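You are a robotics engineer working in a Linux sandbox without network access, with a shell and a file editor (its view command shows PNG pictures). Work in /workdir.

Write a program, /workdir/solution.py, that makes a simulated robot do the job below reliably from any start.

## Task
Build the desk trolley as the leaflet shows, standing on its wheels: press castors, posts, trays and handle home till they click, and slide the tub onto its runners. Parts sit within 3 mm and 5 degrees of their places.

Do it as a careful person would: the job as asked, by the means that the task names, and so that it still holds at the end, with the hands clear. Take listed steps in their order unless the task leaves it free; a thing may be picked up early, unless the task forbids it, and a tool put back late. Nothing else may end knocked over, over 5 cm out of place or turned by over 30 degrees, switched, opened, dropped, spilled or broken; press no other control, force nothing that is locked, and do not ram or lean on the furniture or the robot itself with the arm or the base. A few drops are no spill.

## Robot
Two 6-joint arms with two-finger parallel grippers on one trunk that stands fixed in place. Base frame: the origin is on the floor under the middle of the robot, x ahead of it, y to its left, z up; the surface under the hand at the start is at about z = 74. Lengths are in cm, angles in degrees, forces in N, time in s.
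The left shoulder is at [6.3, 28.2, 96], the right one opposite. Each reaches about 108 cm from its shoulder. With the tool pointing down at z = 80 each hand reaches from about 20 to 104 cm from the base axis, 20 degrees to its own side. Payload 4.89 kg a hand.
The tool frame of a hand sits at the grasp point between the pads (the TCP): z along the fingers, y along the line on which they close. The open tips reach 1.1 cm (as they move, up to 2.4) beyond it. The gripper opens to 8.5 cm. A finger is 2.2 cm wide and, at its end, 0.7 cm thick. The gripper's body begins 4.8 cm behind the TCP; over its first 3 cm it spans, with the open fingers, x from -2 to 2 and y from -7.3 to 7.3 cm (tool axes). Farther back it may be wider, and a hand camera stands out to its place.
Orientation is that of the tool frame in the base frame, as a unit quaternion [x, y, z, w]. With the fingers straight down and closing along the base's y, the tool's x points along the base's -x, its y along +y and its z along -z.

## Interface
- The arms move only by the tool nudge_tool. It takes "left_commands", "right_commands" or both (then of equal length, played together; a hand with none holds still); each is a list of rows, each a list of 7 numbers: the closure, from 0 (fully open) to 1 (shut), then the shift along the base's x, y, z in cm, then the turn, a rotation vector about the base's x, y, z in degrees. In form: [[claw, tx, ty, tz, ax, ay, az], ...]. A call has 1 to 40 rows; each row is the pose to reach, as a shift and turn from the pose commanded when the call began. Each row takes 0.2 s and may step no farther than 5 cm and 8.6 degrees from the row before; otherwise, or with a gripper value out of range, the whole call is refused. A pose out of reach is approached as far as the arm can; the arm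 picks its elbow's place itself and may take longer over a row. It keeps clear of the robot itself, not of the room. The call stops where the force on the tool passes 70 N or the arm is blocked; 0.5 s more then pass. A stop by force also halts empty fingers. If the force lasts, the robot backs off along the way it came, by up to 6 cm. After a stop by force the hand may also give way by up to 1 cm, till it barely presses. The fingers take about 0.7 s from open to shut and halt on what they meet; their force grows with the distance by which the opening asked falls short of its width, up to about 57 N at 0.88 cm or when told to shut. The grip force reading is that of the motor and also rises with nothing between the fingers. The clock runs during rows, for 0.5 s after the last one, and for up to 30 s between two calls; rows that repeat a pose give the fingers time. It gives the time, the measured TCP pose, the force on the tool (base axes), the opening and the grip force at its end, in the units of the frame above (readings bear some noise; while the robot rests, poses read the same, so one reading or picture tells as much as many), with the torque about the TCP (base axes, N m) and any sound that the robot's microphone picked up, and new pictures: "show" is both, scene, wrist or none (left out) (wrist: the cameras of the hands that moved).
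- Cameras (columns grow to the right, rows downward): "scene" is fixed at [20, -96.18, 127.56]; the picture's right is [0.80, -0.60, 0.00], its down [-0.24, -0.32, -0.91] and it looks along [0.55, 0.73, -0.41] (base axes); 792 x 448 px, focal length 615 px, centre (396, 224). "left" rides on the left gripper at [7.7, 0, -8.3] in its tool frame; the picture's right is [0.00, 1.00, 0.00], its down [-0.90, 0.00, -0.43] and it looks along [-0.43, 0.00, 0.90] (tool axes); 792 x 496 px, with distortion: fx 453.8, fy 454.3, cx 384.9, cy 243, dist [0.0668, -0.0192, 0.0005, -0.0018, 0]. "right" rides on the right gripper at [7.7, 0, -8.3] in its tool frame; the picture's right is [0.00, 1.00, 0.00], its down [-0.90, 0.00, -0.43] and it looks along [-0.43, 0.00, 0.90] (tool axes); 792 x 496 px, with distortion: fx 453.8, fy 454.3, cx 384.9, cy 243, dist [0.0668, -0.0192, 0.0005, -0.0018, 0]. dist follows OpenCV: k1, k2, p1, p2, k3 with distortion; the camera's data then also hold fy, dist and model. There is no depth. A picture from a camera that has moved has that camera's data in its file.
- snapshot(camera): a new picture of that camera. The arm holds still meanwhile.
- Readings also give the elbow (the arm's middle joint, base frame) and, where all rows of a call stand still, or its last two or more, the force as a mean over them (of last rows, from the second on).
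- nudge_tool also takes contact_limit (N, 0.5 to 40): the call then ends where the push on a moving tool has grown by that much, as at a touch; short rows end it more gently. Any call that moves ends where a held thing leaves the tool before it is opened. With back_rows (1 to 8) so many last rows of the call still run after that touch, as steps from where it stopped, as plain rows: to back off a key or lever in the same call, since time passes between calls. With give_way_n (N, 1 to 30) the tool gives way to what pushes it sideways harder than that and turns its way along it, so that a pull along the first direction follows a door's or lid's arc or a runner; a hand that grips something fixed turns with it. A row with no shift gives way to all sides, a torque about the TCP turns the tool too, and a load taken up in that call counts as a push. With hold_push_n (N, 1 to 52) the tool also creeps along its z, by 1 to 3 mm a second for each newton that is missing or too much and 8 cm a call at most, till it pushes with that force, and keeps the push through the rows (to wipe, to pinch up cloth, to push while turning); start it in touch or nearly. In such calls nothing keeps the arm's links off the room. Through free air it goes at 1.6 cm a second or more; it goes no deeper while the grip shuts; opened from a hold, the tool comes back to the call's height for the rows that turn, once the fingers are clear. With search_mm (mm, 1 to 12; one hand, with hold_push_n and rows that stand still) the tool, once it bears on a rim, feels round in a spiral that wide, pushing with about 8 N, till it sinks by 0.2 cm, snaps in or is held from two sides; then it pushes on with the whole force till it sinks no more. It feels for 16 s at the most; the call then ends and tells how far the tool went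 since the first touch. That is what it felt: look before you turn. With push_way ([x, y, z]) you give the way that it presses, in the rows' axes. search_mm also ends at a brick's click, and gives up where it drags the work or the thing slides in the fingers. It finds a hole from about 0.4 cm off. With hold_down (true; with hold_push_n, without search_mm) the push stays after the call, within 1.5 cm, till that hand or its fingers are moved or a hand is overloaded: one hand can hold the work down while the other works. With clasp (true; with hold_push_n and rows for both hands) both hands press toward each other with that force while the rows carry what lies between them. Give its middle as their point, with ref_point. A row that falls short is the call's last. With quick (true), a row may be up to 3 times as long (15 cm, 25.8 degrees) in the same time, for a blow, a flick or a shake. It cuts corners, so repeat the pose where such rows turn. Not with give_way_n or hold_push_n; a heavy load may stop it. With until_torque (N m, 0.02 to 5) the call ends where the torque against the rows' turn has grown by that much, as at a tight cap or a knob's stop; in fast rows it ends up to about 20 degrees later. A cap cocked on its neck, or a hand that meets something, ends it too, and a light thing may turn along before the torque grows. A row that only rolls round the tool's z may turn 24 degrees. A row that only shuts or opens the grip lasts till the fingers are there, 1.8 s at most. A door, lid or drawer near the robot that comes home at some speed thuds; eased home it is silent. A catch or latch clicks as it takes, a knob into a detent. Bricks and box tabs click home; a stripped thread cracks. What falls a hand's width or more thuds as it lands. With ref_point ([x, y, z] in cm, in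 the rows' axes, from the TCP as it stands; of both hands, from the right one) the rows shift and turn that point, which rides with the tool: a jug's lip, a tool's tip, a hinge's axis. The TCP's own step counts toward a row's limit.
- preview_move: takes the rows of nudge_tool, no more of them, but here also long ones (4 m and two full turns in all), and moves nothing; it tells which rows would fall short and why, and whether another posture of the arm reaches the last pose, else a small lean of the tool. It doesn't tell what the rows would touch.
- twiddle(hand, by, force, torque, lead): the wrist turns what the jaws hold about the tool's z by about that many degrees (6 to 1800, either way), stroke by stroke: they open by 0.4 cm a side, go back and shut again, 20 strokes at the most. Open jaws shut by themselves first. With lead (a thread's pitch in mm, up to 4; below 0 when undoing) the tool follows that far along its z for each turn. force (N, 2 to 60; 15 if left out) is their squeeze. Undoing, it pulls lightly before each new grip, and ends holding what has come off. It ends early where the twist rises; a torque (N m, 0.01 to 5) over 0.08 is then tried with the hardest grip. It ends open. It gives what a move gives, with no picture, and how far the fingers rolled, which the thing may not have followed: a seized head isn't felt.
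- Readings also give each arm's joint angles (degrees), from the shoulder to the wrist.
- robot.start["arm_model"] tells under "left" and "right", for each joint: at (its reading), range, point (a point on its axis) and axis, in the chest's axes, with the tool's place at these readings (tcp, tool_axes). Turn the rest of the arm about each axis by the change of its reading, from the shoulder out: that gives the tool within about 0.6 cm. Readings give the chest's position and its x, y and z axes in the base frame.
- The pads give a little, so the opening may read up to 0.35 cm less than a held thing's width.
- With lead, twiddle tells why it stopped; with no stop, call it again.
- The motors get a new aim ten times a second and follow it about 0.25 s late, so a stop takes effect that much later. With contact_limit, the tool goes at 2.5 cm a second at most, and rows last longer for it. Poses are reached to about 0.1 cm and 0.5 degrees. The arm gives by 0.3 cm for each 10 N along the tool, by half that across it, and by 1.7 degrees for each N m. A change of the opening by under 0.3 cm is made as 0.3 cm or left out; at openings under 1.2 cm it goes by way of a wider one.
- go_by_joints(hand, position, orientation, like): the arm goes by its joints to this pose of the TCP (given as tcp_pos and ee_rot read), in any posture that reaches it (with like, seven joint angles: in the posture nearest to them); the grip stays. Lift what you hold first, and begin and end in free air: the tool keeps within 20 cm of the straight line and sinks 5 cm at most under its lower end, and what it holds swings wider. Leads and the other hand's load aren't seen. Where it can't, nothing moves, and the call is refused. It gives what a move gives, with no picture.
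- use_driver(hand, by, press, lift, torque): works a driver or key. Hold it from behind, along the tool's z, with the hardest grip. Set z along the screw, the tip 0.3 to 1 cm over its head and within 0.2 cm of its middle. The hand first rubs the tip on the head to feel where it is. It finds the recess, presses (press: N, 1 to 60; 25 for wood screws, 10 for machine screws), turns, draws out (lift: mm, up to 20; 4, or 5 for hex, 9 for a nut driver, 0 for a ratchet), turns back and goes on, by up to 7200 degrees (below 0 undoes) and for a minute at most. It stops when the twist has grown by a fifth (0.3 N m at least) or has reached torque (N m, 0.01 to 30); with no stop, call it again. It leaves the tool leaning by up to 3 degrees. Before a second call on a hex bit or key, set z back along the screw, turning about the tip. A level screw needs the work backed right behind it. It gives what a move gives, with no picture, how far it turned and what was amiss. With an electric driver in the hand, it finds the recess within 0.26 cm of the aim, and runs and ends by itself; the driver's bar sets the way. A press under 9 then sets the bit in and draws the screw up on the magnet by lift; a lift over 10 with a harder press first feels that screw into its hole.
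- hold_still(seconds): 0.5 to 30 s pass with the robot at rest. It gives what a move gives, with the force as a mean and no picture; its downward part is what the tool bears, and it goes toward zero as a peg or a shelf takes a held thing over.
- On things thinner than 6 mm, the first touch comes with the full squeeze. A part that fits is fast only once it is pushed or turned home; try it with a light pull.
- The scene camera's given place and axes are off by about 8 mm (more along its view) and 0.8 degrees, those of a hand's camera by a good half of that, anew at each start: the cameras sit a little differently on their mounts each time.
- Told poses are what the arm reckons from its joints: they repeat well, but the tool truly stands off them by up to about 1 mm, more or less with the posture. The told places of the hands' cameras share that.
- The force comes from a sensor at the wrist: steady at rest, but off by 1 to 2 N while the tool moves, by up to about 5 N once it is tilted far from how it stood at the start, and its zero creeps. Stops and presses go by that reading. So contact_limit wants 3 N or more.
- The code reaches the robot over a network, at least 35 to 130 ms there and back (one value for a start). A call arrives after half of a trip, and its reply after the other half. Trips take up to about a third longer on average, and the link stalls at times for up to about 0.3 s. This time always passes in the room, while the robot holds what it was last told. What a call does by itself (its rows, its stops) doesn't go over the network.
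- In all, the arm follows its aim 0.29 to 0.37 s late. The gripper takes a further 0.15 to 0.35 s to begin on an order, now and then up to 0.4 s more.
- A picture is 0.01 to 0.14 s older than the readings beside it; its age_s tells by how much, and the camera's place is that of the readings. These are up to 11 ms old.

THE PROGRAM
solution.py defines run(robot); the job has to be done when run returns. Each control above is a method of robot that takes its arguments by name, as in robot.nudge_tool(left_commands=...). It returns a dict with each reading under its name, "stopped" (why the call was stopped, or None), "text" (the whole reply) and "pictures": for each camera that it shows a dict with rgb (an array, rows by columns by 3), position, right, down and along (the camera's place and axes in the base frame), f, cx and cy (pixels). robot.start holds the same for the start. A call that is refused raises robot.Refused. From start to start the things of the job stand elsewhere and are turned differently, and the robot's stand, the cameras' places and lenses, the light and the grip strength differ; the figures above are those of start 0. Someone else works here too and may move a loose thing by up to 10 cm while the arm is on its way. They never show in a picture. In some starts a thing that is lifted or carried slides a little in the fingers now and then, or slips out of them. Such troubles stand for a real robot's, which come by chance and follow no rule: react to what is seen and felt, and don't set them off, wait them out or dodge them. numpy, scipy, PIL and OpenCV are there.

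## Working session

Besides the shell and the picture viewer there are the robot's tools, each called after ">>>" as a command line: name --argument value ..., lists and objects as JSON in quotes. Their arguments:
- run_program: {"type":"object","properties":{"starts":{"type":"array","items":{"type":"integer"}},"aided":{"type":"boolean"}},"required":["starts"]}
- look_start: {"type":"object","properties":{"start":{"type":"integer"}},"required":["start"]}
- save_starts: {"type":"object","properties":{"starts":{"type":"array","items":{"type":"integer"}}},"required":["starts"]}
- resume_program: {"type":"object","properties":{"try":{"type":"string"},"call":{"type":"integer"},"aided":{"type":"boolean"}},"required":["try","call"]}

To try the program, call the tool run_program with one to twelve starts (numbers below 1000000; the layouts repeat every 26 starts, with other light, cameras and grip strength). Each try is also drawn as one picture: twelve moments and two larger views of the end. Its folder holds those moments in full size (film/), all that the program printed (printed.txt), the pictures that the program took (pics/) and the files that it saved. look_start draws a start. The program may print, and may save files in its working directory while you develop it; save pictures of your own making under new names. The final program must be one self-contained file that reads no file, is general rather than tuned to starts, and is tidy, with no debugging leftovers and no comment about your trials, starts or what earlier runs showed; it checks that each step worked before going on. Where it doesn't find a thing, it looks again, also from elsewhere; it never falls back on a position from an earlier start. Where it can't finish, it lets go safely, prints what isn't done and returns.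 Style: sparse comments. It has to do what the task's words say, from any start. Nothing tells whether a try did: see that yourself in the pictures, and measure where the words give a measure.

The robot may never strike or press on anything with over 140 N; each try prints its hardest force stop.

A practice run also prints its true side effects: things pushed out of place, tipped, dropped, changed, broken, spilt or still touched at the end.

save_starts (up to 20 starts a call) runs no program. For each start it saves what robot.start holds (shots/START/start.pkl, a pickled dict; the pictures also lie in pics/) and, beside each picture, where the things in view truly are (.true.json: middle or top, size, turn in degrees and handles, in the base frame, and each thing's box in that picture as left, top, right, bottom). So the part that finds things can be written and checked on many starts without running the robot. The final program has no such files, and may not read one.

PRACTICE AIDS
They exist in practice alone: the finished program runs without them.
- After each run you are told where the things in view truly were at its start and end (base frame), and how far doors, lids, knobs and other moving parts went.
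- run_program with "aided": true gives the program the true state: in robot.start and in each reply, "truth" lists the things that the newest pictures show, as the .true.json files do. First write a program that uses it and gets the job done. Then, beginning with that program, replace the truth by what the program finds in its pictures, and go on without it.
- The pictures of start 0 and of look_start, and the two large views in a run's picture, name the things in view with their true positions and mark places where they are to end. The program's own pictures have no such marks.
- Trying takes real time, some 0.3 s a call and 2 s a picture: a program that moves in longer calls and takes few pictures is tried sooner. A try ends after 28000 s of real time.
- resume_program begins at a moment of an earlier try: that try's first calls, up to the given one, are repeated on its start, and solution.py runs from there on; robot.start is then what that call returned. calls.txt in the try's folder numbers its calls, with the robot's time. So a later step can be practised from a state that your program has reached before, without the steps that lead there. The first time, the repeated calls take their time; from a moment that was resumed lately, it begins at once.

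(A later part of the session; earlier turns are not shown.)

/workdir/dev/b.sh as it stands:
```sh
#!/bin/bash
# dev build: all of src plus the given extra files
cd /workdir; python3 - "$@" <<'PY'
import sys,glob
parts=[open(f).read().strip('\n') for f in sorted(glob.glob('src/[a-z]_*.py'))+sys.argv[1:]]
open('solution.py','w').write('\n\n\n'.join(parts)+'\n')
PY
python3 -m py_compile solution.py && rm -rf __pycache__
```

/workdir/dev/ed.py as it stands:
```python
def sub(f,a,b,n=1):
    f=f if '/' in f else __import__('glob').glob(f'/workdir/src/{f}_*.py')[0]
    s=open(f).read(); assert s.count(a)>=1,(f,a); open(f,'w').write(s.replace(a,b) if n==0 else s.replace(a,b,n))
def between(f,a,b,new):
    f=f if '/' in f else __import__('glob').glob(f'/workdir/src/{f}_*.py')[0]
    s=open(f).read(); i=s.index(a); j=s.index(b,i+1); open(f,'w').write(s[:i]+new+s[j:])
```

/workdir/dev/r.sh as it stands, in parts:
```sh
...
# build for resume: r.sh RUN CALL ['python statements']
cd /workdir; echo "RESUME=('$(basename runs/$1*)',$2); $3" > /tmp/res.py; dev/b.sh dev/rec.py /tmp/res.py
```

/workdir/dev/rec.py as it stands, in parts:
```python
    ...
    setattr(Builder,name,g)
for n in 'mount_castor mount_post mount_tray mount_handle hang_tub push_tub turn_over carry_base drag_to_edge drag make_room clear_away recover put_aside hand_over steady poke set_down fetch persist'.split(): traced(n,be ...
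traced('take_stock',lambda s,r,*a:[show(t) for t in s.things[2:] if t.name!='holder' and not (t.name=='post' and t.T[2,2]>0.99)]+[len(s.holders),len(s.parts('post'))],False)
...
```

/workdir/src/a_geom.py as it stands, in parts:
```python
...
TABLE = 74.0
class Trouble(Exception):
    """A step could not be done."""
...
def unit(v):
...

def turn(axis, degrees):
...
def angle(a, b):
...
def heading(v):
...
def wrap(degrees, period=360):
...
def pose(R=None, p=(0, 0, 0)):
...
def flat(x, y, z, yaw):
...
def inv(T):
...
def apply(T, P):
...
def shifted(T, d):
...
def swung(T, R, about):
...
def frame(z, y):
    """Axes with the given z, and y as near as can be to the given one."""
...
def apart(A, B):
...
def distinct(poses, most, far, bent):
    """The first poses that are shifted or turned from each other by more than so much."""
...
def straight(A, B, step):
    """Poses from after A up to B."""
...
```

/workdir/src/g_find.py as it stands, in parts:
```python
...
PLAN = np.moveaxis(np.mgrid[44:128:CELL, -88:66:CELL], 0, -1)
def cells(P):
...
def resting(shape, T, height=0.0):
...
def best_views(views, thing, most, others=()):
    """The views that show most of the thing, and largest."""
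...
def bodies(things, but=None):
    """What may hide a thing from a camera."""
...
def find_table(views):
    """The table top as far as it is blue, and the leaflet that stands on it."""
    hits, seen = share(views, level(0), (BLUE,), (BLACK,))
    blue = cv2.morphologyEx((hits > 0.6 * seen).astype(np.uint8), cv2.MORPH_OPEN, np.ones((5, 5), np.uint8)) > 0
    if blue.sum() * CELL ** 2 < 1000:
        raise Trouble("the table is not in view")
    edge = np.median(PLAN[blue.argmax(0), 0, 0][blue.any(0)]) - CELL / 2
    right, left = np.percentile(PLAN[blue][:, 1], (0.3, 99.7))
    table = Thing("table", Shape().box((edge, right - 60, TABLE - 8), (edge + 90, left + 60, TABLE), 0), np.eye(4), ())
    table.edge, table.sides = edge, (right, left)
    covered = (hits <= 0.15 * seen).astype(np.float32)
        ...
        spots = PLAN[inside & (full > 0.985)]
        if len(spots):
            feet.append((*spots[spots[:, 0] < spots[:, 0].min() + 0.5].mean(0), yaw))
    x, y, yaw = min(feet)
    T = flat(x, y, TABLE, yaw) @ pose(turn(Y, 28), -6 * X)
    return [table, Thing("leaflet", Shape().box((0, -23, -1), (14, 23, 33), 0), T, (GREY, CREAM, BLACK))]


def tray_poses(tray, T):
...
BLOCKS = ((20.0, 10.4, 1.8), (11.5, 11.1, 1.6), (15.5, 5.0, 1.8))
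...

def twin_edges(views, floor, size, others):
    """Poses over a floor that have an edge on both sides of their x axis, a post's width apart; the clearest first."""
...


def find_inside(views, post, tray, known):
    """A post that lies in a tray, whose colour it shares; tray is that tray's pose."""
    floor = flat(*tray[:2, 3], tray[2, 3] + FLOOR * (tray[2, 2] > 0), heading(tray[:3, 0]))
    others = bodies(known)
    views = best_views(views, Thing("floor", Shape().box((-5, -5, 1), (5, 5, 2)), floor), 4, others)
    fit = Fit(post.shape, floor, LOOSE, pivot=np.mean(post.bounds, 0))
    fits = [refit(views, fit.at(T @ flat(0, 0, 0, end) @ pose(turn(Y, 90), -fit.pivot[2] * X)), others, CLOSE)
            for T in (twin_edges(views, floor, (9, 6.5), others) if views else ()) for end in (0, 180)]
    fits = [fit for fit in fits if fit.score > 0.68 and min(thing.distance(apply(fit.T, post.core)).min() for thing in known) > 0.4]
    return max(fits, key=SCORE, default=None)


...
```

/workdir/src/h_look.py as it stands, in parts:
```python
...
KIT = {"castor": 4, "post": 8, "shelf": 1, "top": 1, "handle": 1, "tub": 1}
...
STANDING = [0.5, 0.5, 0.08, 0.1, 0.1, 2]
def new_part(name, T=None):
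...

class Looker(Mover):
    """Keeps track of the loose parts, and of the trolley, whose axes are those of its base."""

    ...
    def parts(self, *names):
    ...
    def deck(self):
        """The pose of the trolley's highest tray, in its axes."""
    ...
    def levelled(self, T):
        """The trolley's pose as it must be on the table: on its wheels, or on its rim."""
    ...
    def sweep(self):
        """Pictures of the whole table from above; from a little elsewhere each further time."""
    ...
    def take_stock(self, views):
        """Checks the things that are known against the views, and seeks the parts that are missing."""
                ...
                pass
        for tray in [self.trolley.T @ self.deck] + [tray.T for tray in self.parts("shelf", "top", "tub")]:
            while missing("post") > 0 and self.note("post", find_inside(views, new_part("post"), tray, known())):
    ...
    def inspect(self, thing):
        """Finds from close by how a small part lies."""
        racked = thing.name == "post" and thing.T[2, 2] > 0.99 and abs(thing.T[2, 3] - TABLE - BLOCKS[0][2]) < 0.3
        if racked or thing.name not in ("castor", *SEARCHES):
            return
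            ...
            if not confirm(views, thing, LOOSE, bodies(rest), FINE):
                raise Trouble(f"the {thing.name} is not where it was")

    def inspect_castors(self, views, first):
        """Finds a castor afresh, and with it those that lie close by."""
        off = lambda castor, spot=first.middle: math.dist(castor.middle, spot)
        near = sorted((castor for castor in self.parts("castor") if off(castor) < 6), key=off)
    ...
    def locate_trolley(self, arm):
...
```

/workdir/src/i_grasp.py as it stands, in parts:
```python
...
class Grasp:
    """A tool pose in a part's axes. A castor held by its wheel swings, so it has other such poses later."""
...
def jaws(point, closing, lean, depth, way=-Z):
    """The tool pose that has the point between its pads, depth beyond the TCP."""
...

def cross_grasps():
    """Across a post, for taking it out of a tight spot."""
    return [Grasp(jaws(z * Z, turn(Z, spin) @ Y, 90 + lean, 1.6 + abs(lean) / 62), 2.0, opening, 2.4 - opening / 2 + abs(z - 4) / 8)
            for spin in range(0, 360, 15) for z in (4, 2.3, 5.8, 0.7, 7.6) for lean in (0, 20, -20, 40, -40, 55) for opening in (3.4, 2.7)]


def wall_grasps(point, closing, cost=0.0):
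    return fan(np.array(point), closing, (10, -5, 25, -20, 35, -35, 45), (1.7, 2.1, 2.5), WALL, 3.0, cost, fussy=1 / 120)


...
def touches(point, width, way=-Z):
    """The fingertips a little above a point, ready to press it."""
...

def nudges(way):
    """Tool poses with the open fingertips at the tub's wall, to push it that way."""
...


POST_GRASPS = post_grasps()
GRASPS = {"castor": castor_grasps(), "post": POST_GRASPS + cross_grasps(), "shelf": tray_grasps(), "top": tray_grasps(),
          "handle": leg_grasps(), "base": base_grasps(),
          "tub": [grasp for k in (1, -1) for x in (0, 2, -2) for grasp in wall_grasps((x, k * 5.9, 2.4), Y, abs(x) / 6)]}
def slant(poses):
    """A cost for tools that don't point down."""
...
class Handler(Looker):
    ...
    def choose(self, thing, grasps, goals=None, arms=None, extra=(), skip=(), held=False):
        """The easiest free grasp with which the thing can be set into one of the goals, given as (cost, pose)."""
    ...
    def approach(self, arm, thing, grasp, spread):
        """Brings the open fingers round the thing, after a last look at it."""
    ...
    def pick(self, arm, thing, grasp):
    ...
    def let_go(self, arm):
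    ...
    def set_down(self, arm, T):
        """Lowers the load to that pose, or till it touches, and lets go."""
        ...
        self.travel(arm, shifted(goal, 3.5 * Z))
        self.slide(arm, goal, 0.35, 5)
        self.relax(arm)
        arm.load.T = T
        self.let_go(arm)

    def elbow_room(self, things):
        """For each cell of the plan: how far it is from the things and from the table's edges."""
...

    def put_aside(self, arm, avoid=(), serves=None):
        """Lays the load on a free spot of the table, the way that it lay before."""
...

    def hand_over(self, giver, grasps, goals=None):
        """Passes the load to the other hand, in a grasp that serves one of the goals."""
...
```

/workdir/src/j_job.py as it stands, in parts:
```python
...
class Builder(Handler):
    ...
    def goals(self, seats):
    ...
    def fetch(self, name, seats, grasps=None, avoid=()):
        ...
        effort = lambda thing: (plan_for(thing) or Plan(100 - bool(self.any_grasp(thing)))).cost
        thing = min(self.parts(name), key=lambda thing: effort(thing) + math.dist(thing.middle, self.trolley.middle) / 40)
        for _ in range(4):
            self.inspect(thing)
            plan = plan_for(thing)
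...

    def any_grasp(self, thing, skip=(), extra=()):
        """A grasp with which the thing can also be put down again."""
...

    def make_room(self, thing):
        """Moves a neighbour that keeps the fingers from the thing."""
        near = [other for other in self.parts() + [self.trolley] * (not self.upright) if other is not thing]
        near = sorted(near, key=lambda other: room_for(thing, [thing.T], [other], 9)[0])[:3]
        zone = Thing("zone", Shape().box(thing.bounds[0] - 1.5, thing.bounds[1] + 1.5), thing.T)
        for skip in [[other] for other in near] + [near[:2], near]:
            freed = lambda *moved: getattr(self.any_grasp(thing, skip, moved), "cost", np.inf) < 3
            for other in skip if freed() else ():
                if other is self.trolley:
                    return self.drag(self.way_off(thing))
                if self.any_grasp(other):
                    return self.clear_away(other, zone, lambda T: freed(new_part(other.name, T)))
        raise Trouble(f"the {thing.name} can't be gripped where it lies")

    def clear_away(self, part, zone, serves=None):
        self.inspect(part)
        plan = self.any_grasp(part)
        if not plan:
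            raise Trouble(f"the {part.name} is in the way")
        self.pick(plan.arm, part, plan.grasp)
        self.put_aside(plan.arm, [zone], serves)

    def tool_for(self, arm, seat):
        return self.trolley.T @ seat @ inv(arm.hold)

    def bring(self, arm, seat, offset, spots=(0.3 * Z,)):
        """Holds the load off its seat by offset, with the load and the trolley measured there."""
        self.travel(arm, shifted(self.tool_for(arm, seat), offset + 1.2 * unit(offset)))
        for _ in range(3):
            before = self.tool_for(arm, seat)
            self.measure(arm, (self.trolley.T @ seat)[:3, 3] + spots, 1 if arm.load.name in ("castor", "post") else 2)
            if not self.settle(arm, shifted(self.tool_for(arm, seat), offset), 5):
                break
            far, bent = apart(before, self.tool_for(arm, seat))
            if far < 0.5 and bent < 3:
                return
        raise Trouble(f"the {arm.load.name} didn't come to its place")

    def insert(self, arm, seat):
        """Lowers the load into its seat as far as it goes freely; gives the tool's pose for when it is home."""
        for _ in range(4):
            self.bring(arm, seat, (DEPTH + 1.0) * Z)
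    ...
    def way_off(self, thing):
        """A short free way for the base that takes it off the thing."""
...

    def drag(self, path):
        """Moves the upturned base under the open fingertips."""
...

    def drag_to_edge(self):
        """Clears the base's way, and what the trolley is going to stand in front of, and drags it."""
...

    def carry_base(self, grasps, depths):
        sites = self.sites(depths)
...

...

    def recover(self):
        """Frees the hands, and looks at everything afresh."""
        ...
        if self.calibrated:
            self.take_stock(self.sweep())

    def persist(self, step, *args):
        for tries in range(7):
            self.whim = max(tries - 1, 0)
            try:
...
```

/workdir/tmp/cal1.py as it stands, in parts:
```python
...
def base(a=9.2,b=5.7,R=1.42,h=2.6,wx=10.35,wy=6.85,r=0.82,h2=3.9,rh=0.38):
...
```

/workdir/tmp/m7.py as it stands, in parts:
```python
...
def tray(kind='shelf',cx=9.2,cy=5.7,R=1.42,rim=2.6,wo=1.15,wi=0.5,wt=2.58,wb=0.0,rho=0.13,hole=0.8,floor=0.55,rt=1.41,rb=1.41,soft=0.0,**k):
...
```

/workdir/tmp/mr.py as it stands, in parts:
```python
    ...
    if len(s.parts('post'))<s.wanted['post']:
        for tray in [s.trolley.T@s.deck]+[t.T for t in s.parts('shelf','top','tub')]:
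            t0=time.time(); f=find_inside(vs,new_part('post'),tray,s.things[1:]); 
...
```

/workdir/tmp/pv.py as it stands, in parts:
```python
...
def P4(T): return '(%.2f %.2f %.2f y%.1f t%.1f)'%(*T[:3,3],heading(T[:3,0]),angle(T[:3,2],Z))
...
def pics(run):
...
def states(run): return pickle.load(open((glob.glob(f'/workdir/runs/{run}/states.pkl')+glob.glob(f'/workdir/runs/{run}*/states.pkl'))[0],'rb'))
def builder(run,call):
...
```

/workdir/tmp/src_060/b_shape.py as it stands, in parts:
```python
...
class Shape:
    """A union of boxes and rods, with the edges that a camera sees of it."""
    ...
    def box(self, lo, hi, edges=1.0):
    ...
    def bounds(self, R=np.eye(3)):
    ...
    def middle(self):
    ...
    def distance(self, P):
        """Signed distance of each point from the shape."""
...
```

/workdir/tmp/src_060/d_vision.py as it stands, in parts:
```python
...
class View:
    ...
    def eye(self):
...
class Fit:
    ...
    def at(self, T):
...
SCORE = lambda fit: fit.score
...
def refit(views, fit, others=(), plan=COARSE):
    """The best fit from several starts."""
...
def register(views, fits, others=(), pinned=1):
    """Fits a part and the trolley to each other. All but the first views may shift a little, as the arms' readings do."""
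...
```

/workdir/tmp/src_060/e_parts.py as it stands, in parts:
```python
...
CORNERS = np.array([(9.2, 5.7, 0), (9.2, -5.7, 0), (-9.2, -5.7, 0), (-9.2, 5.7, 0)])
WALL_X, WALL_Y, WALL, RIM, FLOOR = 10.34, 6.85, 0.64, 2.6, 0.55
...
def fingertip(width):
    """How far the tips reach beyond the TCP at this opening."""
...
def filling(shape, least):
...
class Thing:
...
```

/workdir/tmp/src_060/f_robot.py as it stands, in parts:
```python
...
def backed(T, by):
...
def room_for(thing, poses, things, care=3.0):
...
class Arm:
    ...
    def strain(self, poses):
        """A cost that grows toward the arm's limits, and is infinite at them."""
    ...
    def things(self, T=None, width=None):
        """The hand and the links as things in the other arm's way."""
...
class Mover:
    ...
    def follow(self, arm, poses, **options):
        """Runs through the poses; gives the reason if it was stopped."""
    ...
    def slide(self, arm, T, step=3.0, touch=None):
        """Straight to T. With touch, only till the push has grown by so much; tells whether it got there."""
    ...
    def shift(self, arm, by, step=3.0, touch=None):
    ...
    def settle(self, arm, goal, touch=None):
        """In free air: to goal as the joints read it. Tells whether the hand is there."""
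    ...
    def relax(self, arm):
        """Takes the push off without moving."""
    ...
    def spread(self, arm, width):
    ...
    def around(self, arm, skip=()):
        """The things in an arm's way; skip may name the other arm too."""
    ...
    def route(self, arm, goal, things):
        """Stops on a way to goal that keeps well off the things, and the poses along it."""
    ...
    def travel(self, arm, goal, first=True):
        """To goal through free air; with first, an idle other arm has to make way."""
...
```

View /workdir/tmp/a.png

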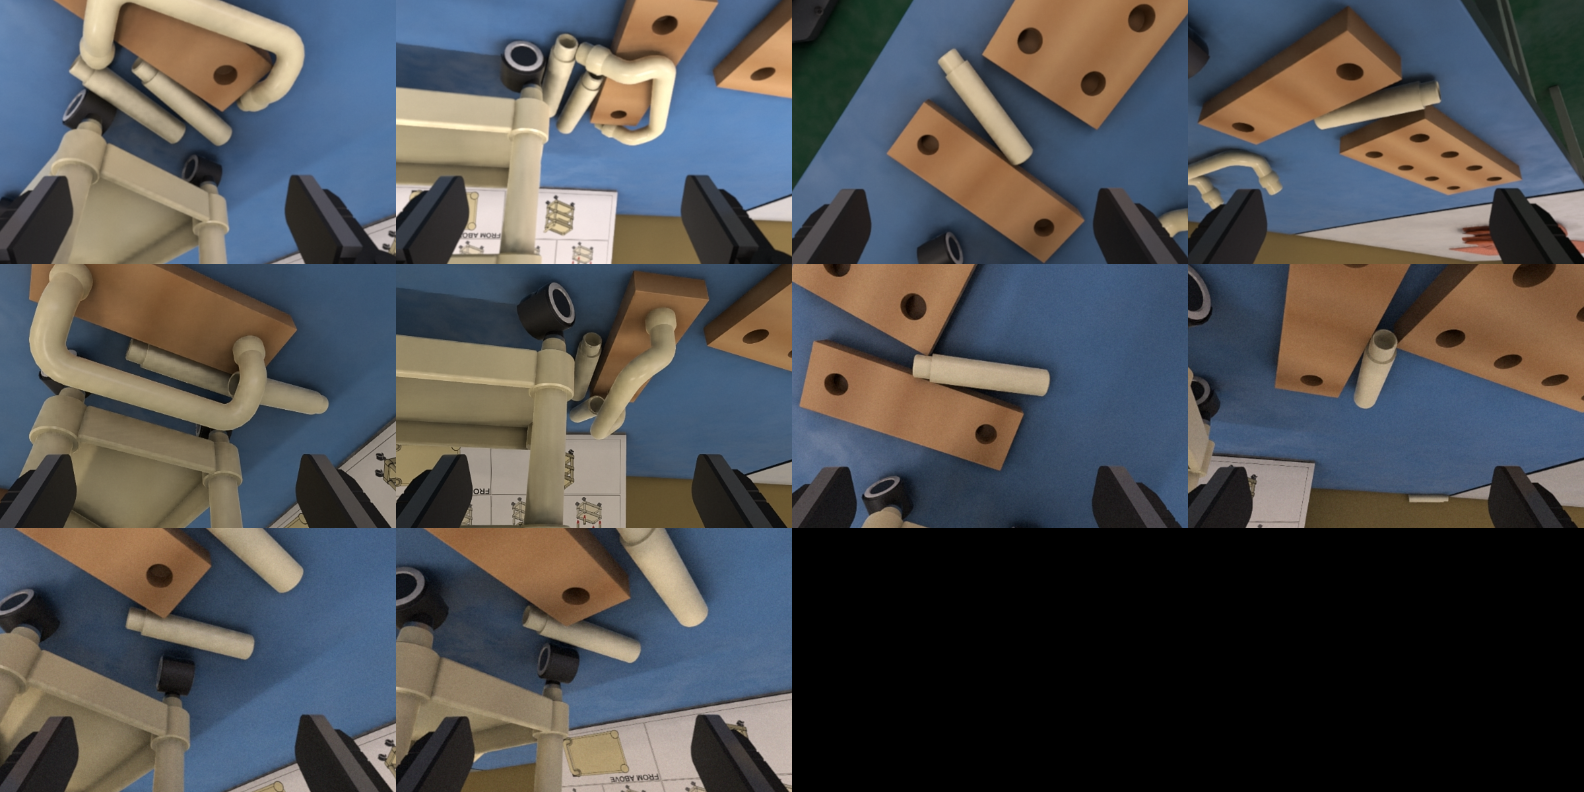

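```bash
cd /workdir; PYTHONPATH=dev python3 - <<'E'
from ed import *
sub('g','''    fits = [fit for fit in fits if fit.score > 0.68 and min(thing.distance(apply(fit.T, post.core)).min() for thing in known) > 0.4]
    return max(fits, key=SCORE, default=None)
''','''    clear = lambda fit: min(thing.distance(apply(fit.T, post.core)).min() for thing in known) > 0.4
    return max((fit for fit in fits if fit.score > 0.7 and clear(fit)), key=SCORE, default=None)
''')
sub('g','''def find_inside(views, post, tray, known):
    """A post that lies in a tray, whose colour it shares; tray is that tray's pose."""
    floor = flat(*tray[:2, 3], tray[2, 3] + FLOOR * (tray[2, 2] > 0), heading(tray[:3, 0]))
    others = bodies(known)
    views = best_views(views, Thing("floor", Shape().box((-5, -5, 1), (5, 5, 2)), floor), 4, others)
''','''def find_inside(views, post, tray, known):
    """A post that lies in a tray or the tub, whose colour it shares."""
    floor = flat(*tray.T[:2, 3], tray.T[2, 3] + FLOOR * (tray.T[2, 2] > 0), heading(tray.T[:3, 0]))
    others, size = bodies(known), tray.bounds[1][:2] - 1.2
    views = best_views(views, Thing("floor", Shape().box((*-size, 1), (*size, 2)), floor), 4, others)
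''')
sub('g','twin_edges(views, floor, (9, 6.5), others)','twin_edges(views, floor, size, others)')
sub('h','''for tray in [self.trolley.T @ self.deck] + [tray.T for tray in self.parts("shelf", "top", "tub")]:''',
 '''for tray in [new_part("shelf", self.trolley.T @ self.deck)] + self.parts("shelf", "top", "tub"):''')
sub('i','for z in (4, 2.3, 5.8, 0.7, 7.6)','for z in (4, 2.3, 5.8, 0.9, 7.4, -0.2, 8.6)')
sub('i','''def nudges(way):''','''def rubs(post, way):
    """The fingertips a little above a lying post, ready to slide or roll it that way."""
    along, side = post.T[:3, 2], np.cross(Z, way)
    leans = (0, 15, -15, 30, -30, 45, -45) if abs(way @ along) > 0.5 else (0,)
    return [Grasp(inv(post.T) @ jaws(post.middle + by * along + 0.2 * way + (1.7 + 1.1 * abs(np.sin(np.radians(lean)))) * Z,
                                     k * side, lean, fingertip(0.6)), 0.6, 0.6, abs(lean) / 30 + abs(by) / 4)
            for k in (1, -1) for lean in leans for by in (0, 1.5, -1.5, 3, -2.5)]


def nudges(way):''')
between('i','    def put_aside(self','    def hand_over','''    def spots_for(self, arm, avoid):
        """Poses for the load on free spots of the table, the easiest first. A post lies or stands, the rest lies as before."""
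        thing, lays = arm.load, [(0.0, arm.lay)]
        if thing.name == "post":
            lays = [(0.0, frame(X, Y) @ frame(Z, np.cross(Z, arm.hold[2, :3])).T), (1.5, np.eye(3))]
        room = self.elbow_room([other for other in self.things[2:] if other is not thing] + list(avoid))
        spots, balls = PLAN[::4, ::4][room[::4, ::4] > 2], filling(thing.shape, 0.8)
        poses, costs = [], []
        for (first, lay), yaw in itertools.product(lays, range(-165, 181, 15)):
            R = turn(Z, yaw) @ lay
            T = np.tile(resting(thing.shape, pose(R, -R @ np.mean(thing.bounds, 0))), (len(spots), 1, 1))
            under = apply(T[0], balls[:, :3])[:, :2] + spots[:, None]
            gap = (room[tuple(np.moveaxis(cells(under), 2, 0))] - balls[:, 3]).min(1)
            T[:, :2, 3] += spots
            tools = T @ inv(arm.hold)
            cost = first + arm.strain(tools) + slant(tools) + np.linalg.norm(spots - thing.middle[:2], axis=1) / 40
            cost += np.array([apart(tools[0], arm.T)[1]]) / 300 + np.maximum(4.5 - gap, 0) ** 2 / 5
            poses += list(T[gap > 0.8])
            costs += list(cost[gap > 0.8])
        return distinct((poses[k] for k in np.argsort(costs)[:np.isfinite(costs).sum()]), 60, 6, 20)

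    def put_aside(self, arm, avoid=(), serves=None):
        """Lays the load on a free spot of the table; if it can, on one that serves."""
        thing, spots = arm.load, self.spots_for(arm, avoid)
        grasp = Grasp(inv(arm.hold), arm.grasp.width, arm.grasp.opening)
        for rise in (0.4, 1.6):
            free = [T for T in spots if self.choose(thing, [grasp], [(0.0, shifted(T, rise * Z))], [arm], held=True)]
            if free:
                return self.set_down(arm, next(filter(serves or np.any, free), free[0]))
        raise Trouble(f"there is no free spot for the {thing.name}")

''')
sub('i','''        self.slide(arm, goal, 0.35, 5)
        self.relax(arm)
        arm.load.T = T
        self.let_go(arm)
''','''        self.slide(arm, shifted(goal, -0.3 * Z), 0.35, 5)
        self.relax(arm)
        arm.load.T, arm.load = T, None
        self.spread(arm, arm.width + 0.4)
        self.let_go(arm)
''')
sub('i','''        if len(spots):
            self.trolley.T = self.levelled(self.trolley.T)
            others = bodies([other for other in self.things if other is not thing], self.trolley)
            fits = register(views, [fit, self.trolley.fit(STANDING)], others)
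        else:
            fits = [refit(views, fit, bodies(self.things, thing))]
''','''        found = lambda by: refit(views, fit.at(swung(thing.T, turn(arm.T[:3, 1], by), apply(thing.T, pivot))), bodies(self.things, thing))
        fits = [found(0)]
        if fits[0].score < 0.55:  # it may have swung far between the pads
            fits = [max(fits + [found(by) for by in (-60, -40, -20, 20, 40, 60)], key=SCORE)]
            fit = fit.at(fits[0].T)
        if len(spots):
            self.trolley.T = self.levelled(self.trolley.T)
            others = bodies([other for other in self.things if other is not thing], self.trolley)
            fits = register(views, [fit, self.trolley.fit(STANDING)], others)
''')
sub('j','''            if not self.settle(arm, shifted(self.tool_for(arm, seat), offset), 5):
                break
            far, bent = apart(before, self.tool_for(arm, seat))
            if far < 0.5 and bent < 3:
                return
''','''            far, bent = apart(before, self.tool_for(arm, seat))
            if far > 2.5 or bent > 12:
                self.travel(arm, shifted(self.tool_for(arm, seat), offset + 1.2 * unit(offset)))
            elif not self.settle(arm, shifted(self.tool_for(arm, seat), offset), 5):
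                break
            elif far < 0.5 and bent < 3:
                return
''')
sub('j','''        thing = min(self.parts(name), key=lambda thing: effort(thing) + math.dist(thing.middle, self.trolley.middle) / 40)
        for _ in range(4):
''','''        strays = [thing for thing in self.parts(name) if name == "post" and not racked(thing) and not self.whim]
        thing = min(strays or self.parts(name), key=lambda thing: effort(thing) + math.dist(thing.middle, self.trolley.middle) / 40)
        for _ in range(6):
''')
sub('h','''        racked = thing.name == "post" and thing.T[2, 2] > 0.99 and abs(thing.T[2, 3] - TABLE - BLOCKS[0][2]) < 0.3
        if racked or thing.name''','''        if racked(thing) or thing.name''')
sub('h','''class Looker(Mover):''','''def racked(thing):
    return thing.name == "post" and thing.T[2, 2] > 0.99 and abs(thing.T[2, 3] - TABLE - BLOCKS[0][2]) < 0.3


class Looker(Mover):''')
between('j','    def make_room(self','    def clear_away','''    def make_room(self, thing):
        """Moves the thing, or a neighbour that keeps the fingers from it."""
        if thing.name == "post" and abs(thing.T[2, 2]) < 0.18 and self.coax(thing):
            return
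        near = [other for other in self.parts() + [self.trolley] if other is not thing]
        near = sorted(near, key=lambda other: room_for(thing, [thing.T], [other], 9)[0])[:3]
        zone = Thing("zone", Shape().box(thing.bounds[0] - 1.5, thing.bounds[1] + 1.5), thing.T)
        for skip in [[other] for other in near] + [near[:2], near]:
            freed = lambda *moved: getattr(self.any_grasp(thing, skip, moved), "cost", np.inf) < 3
            for other in skip if freed() else ():
                if other is not self.trolley:
                    if self.any_grasp(other):
                        return self.clear_away(other, zone, lambda T: freed(new_part(other.name, T)))
                elif not self.upright:
                    return self.drag(self.way_off(thing))
                elif self.move_trolley(lambda T: freed(Thing("base", other.shape, T))):
                    return
        raise Trouble(f"the {thing.name} can't be gripped where it lies")

    def coax(self, post):
        """Slides or rolls a lying post toward where it can be gripped; tells whether it found a way."""
        along = unit(post.T[:3, 2] * (1, 1, 0))
        rolls, slides = ([(far, k * way) for far in fars for k in (1, -1)]
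                         for fars, way in (((1.5, 3), np.cross(Z, along)), ((2, 4, 6, 9), along)))
        for far, way in rolls + slides:
            path = straight(post.T, shifted(post.T, far * way), 0.5)
            moved = new_part("post", path[-1])
            free = room_for(post, [shifted(T, 0.3 * Z) for T in path[1:]], self.things[1:]).min() > -0.25
            if free and moved.middle[0] > self.table.edge + 3 and self.any_grasp(moved, [post]):
                rolling = abs(way @ along) < 0.5
                if self.rub(post, rubs(post, way), straight(post.T, shifted(post.T, 1.8 * way), 0.3) if rolling else path):
                    post.T = shifted(post.T, -0.9 * way * rolling)
                    return True
        return False

''')
between('j','    def drag(self','    def drag_to_edge','''    def rub(self, thing, grasps, path):
        """Draws a thing along the path under the fingertips; gives the arm, if one can reach it."""
        plan = self.choose(thing, grasps, [(0.0, path[-1])])
        if not plan:
            return None
        arm = plan.arm
        self.approach(arm, thing, plan.grasp, STANDING)
        self.unloaded = arm.force
        for _ in range(8):
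            if (arm.force - self.unloaded)[2] < 7:
                self.shift(arm, -0.25 * Z if (arm.force - self.unloaded)[2] > 2 else -0.4 * Z)
        hold = inv(thing.T) @ arm.aim
        self.follow(arm, [shifted(T, (thing.T - T)[2, 3] * Z) @ hold for T in path + path[-1:]])
        thing.T = arm.aim @ inv(hold)
        self.shift(arm, 2 * Z)
        self.slide(arm, backed(arm.aim, 5))
        return arm

    def drag(self, path):
        """Moves the upturned base."""
        arm = self.rub(self.trolley, touches(np.zeros(3), 6.0, Z), path)
        if not arm:
            raise Trouble("the base can't be reached to move it")
        self.locate_trolley(arm)

''')
between('j','    def carry_base(self','    def recover','''    def carry_base(self, grasps, sites):
        plan = sites and self.choose(self.trolley, grasps, sites)
        if plan:
            self.pick(plan.arm, self.trolley, plan.grasp)
            inland = shifted(plan.arm.aim, (9, 0, 5))
            if not self.upright and self.route(plan.arm, inland, self.around(plan.arm))[0]:
                self.travel(plan.arm, inland)
            self.set_down(plan.arm, sites[plan.goal][1])
            self.locate_trolley(plan.arm)
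        return plan

    def move_trolley(self, serves=None):
        """Lifts the trolley by its highest tray to a good site, or to the best one that serves."""
        sites = self.sites((19, 17, 21, 15, 23) if serves else (19, 17, 21))
        sites = [site for site in sites if apart(site[1], self.trolley.T)[1] < 90] or sites
        if serves:
            poses = distinct([T for _, T in sorted(sites, key=lambda site: site[0])], 15, 3.5, 15)
            sites = [(0.0, T) for T in itertools.islice(filter(serves, poses), 2)]
        return self.carry_base([Grasp(self.deck @ grasp.T, WALL, grasp.opening, grasp.cost) for grasp in GRASPS["shelf"]], sites)

    def mind_trolley(self):
        """Brings the trolley back if it stands too near the table's edge, too far from it, or askew."""
        depth, askew = self.trolley.T[0, 3] - self.table.edge, wrap(heading(self.trolley.T[:3, 0]) - 90, 180)
        if self.upright and not (14.5 < depth < 24 and abs(askew) < 30):
            self.move_trolley()

    def turn_over(self):
        """Stands the base on its wheels, well back from the table's edge."""
        for _ in range(4):
            if not self.upright and not self.carry_base(GRASPS["base"], self.sites((13, 12, 11))):
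                self.drag_to_edge()
        if not self.upright:
            raise Trouble("the base can't be turned over")
        self.mind_trolley()

''')
sub('j','''            self.take_stock(self.sweep())

''','''            self.take_stock(self.sweep())
            if not any(room_for(part, [part.T], [self.trolley])[0] < 0 for part in self.parts("hanging tub", *KIT)):
                self.mind_trolley()

''')
E
dev/b.sh; cd tmp; sed -i "s/for tray in \[s.trolley.T@s.deck\]+\[t.T for t in s.parts('shelf','top','tub')\]/for tray in [new_part('shelf',s.trolley.T@s.deck)]+s.parts('shelf','top','tub')/" mr.py; cat >> mr.py <<'E'
            if not a:
                t0=time.time()
                def rub(thing,grasps,path):
                    pl=s.choose(thing,grasps,[(0.0,path[-1])]); print('      rub',(path[-1]-thing.T)[:3,3].round(1),pl and round(pl.cost,2)); return pl
                def carry(grasps,sites):
                    pl=sites and s.choose(s.trolley,grasps,sites); print('      carry',[P4(T) for _,T in sites],'from',P4(s.trolley.T),pl and round(pl.cost,2)); return pl
                s.rub=rub; s.carry_base=carry; s.clear_away=lambda part,*a: print('      clear',part.name)
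                T=p.T
                try: s.make_room(p)
                except Trouble as e: print('      !!',e)
                p.T=T; print('      %.0fs'%(time.time()-t0))
E
python3 mr.py 2>&1 | cut -c1-220
```

```text
060_start288 161 [82.4 -8.6 75. ] axis [ 0.99 -0.16 -0.  ] direct None any None 3.5s
      carry ['(87.20 -25.21 79.08 y110.0 t0.0)'] from (82.74 -22.21 79.10 y88.6 t0.1) 0.3
      30s
060_start291 152 [68.2 15.1 75. ] axis [ 0.96 -0.29 -0.  ] direct None any None 3.2s
      rub [-1.9  0.6  0. ] 0.0
      1s
060_start299 248 [85.6 -3.5 75. ] axis [ 1.    0.03 -0.  ] direct None any None 3.8s
      rub [-9.  -0.3  0. ] None
      !! the post can't be gripped where it lies
      28s
060_start299 248 [92.8 -1.9 76.1] axis [-0.95  0.09  0.3 ] direct None any (np.float64(1.01), 3.4, np.float64(5.4), 50) 3.7s
060_start304 266 [75.8  9.6 75.5] axis [ 0.98  0.19 -0.1 ] direct None any (np.float64(2.17), 3.4, np.float64(7.9), 110) 1.5s
060_start307 242 [84.9  0.2 75.1] axis [ 1.   -0.03 -0.01] direct None any (np.float64(1.25), 3.4, np.float64(5.1), 110) 0.1s
060_start307 242 [87.5 -7.4 75. ] axis [ 0.94  0.34 -0.01] direct None any None 2.5s
      carry ['(83.60 -24.44 79.08 y70.0 t0.0)', '(79.60 -21.44 79.08 y80.0 t0.0)'] from (83.54 -21.44 79.09 y89.7 t0.1) 0.3
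      17s
  found 0.84 5.0s
060_start291 89 [76.6 -2.2 80.6] axis [ 0.78  0.63 -0.01] direct None any (np.float64(1.35), 3.4, np.float64(3.3), 110) 0.8s
  found 0.85 5.5s
060_start299 103 [85.6 -3.4 76.1] axis [ 0.95 -0.02  0.32] direct None any (np.float64(3.44), 2.7, np.float64(9.3), 70) 2.7s
060_start299 103 [ 81.7 -21.9  80.6] axis [ 0.77 -0.64 -0.01] direct None any (np.float64(1.25), 3.4, np.float64(3.3), 110) 0.4s
  found 0.84 5.1s
060_start302 120 [ 76.2 -12.8  90.6] axis [-0.42 -0.91 -0.01] direct None any None 6.6s
      rub [ 1.6 -0.8  0. ] 0.0
      2s
  found 0.77 4.8s
060_start307 104 [85.   0.2 75. ] axis [ 1.   -0.03 -0.01] direct None any (np.float64(1.31), 3.4, np.float64(5.1), 110) 0.2s
060_start307 104 [80.2 10.3 76.7] axis [-0.83  0.56  0.02] direct None any (np.float64(1.28), 3.4, np.float64(4.7), 70) 1.7s
060_start307 104 [ 79.6 -25.8  80.5] axis [ 0.36 -0.93 -0.01] direct None any None 3.9s
      rub [1.7 0.7 0. ] 0.0
      1s
  found 0.79 5.3s
060_start311 72 [ 79.1 -15.9  80.5] axis [ 0.08 -1.   -0.01] direct None any None 3.4s
      rub [1.8 0.1 0. ] 0.0
      2s
060_start289 167 [76.3  9.1 76.9] axis [ 0.09 -1.   -0.03] direct None any (np.float64(1.12), 3.4, np.float64(3.3), 110) 1.9s
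060_start289 167 [79.2 36.1 75.1] axis [ 0.51  0.86 -0.02] direct 1.71 any (np.float64(1.02), 3.4, np.float64(3.3), 110) 0.1s
060_start289 167 [65.9 31.3 76.9] axis [-0.82  0.58 -0.01] direct 1.45 any (np.float64(1.05), 3.4, np.float64(3.3), 110) 0.2s
```

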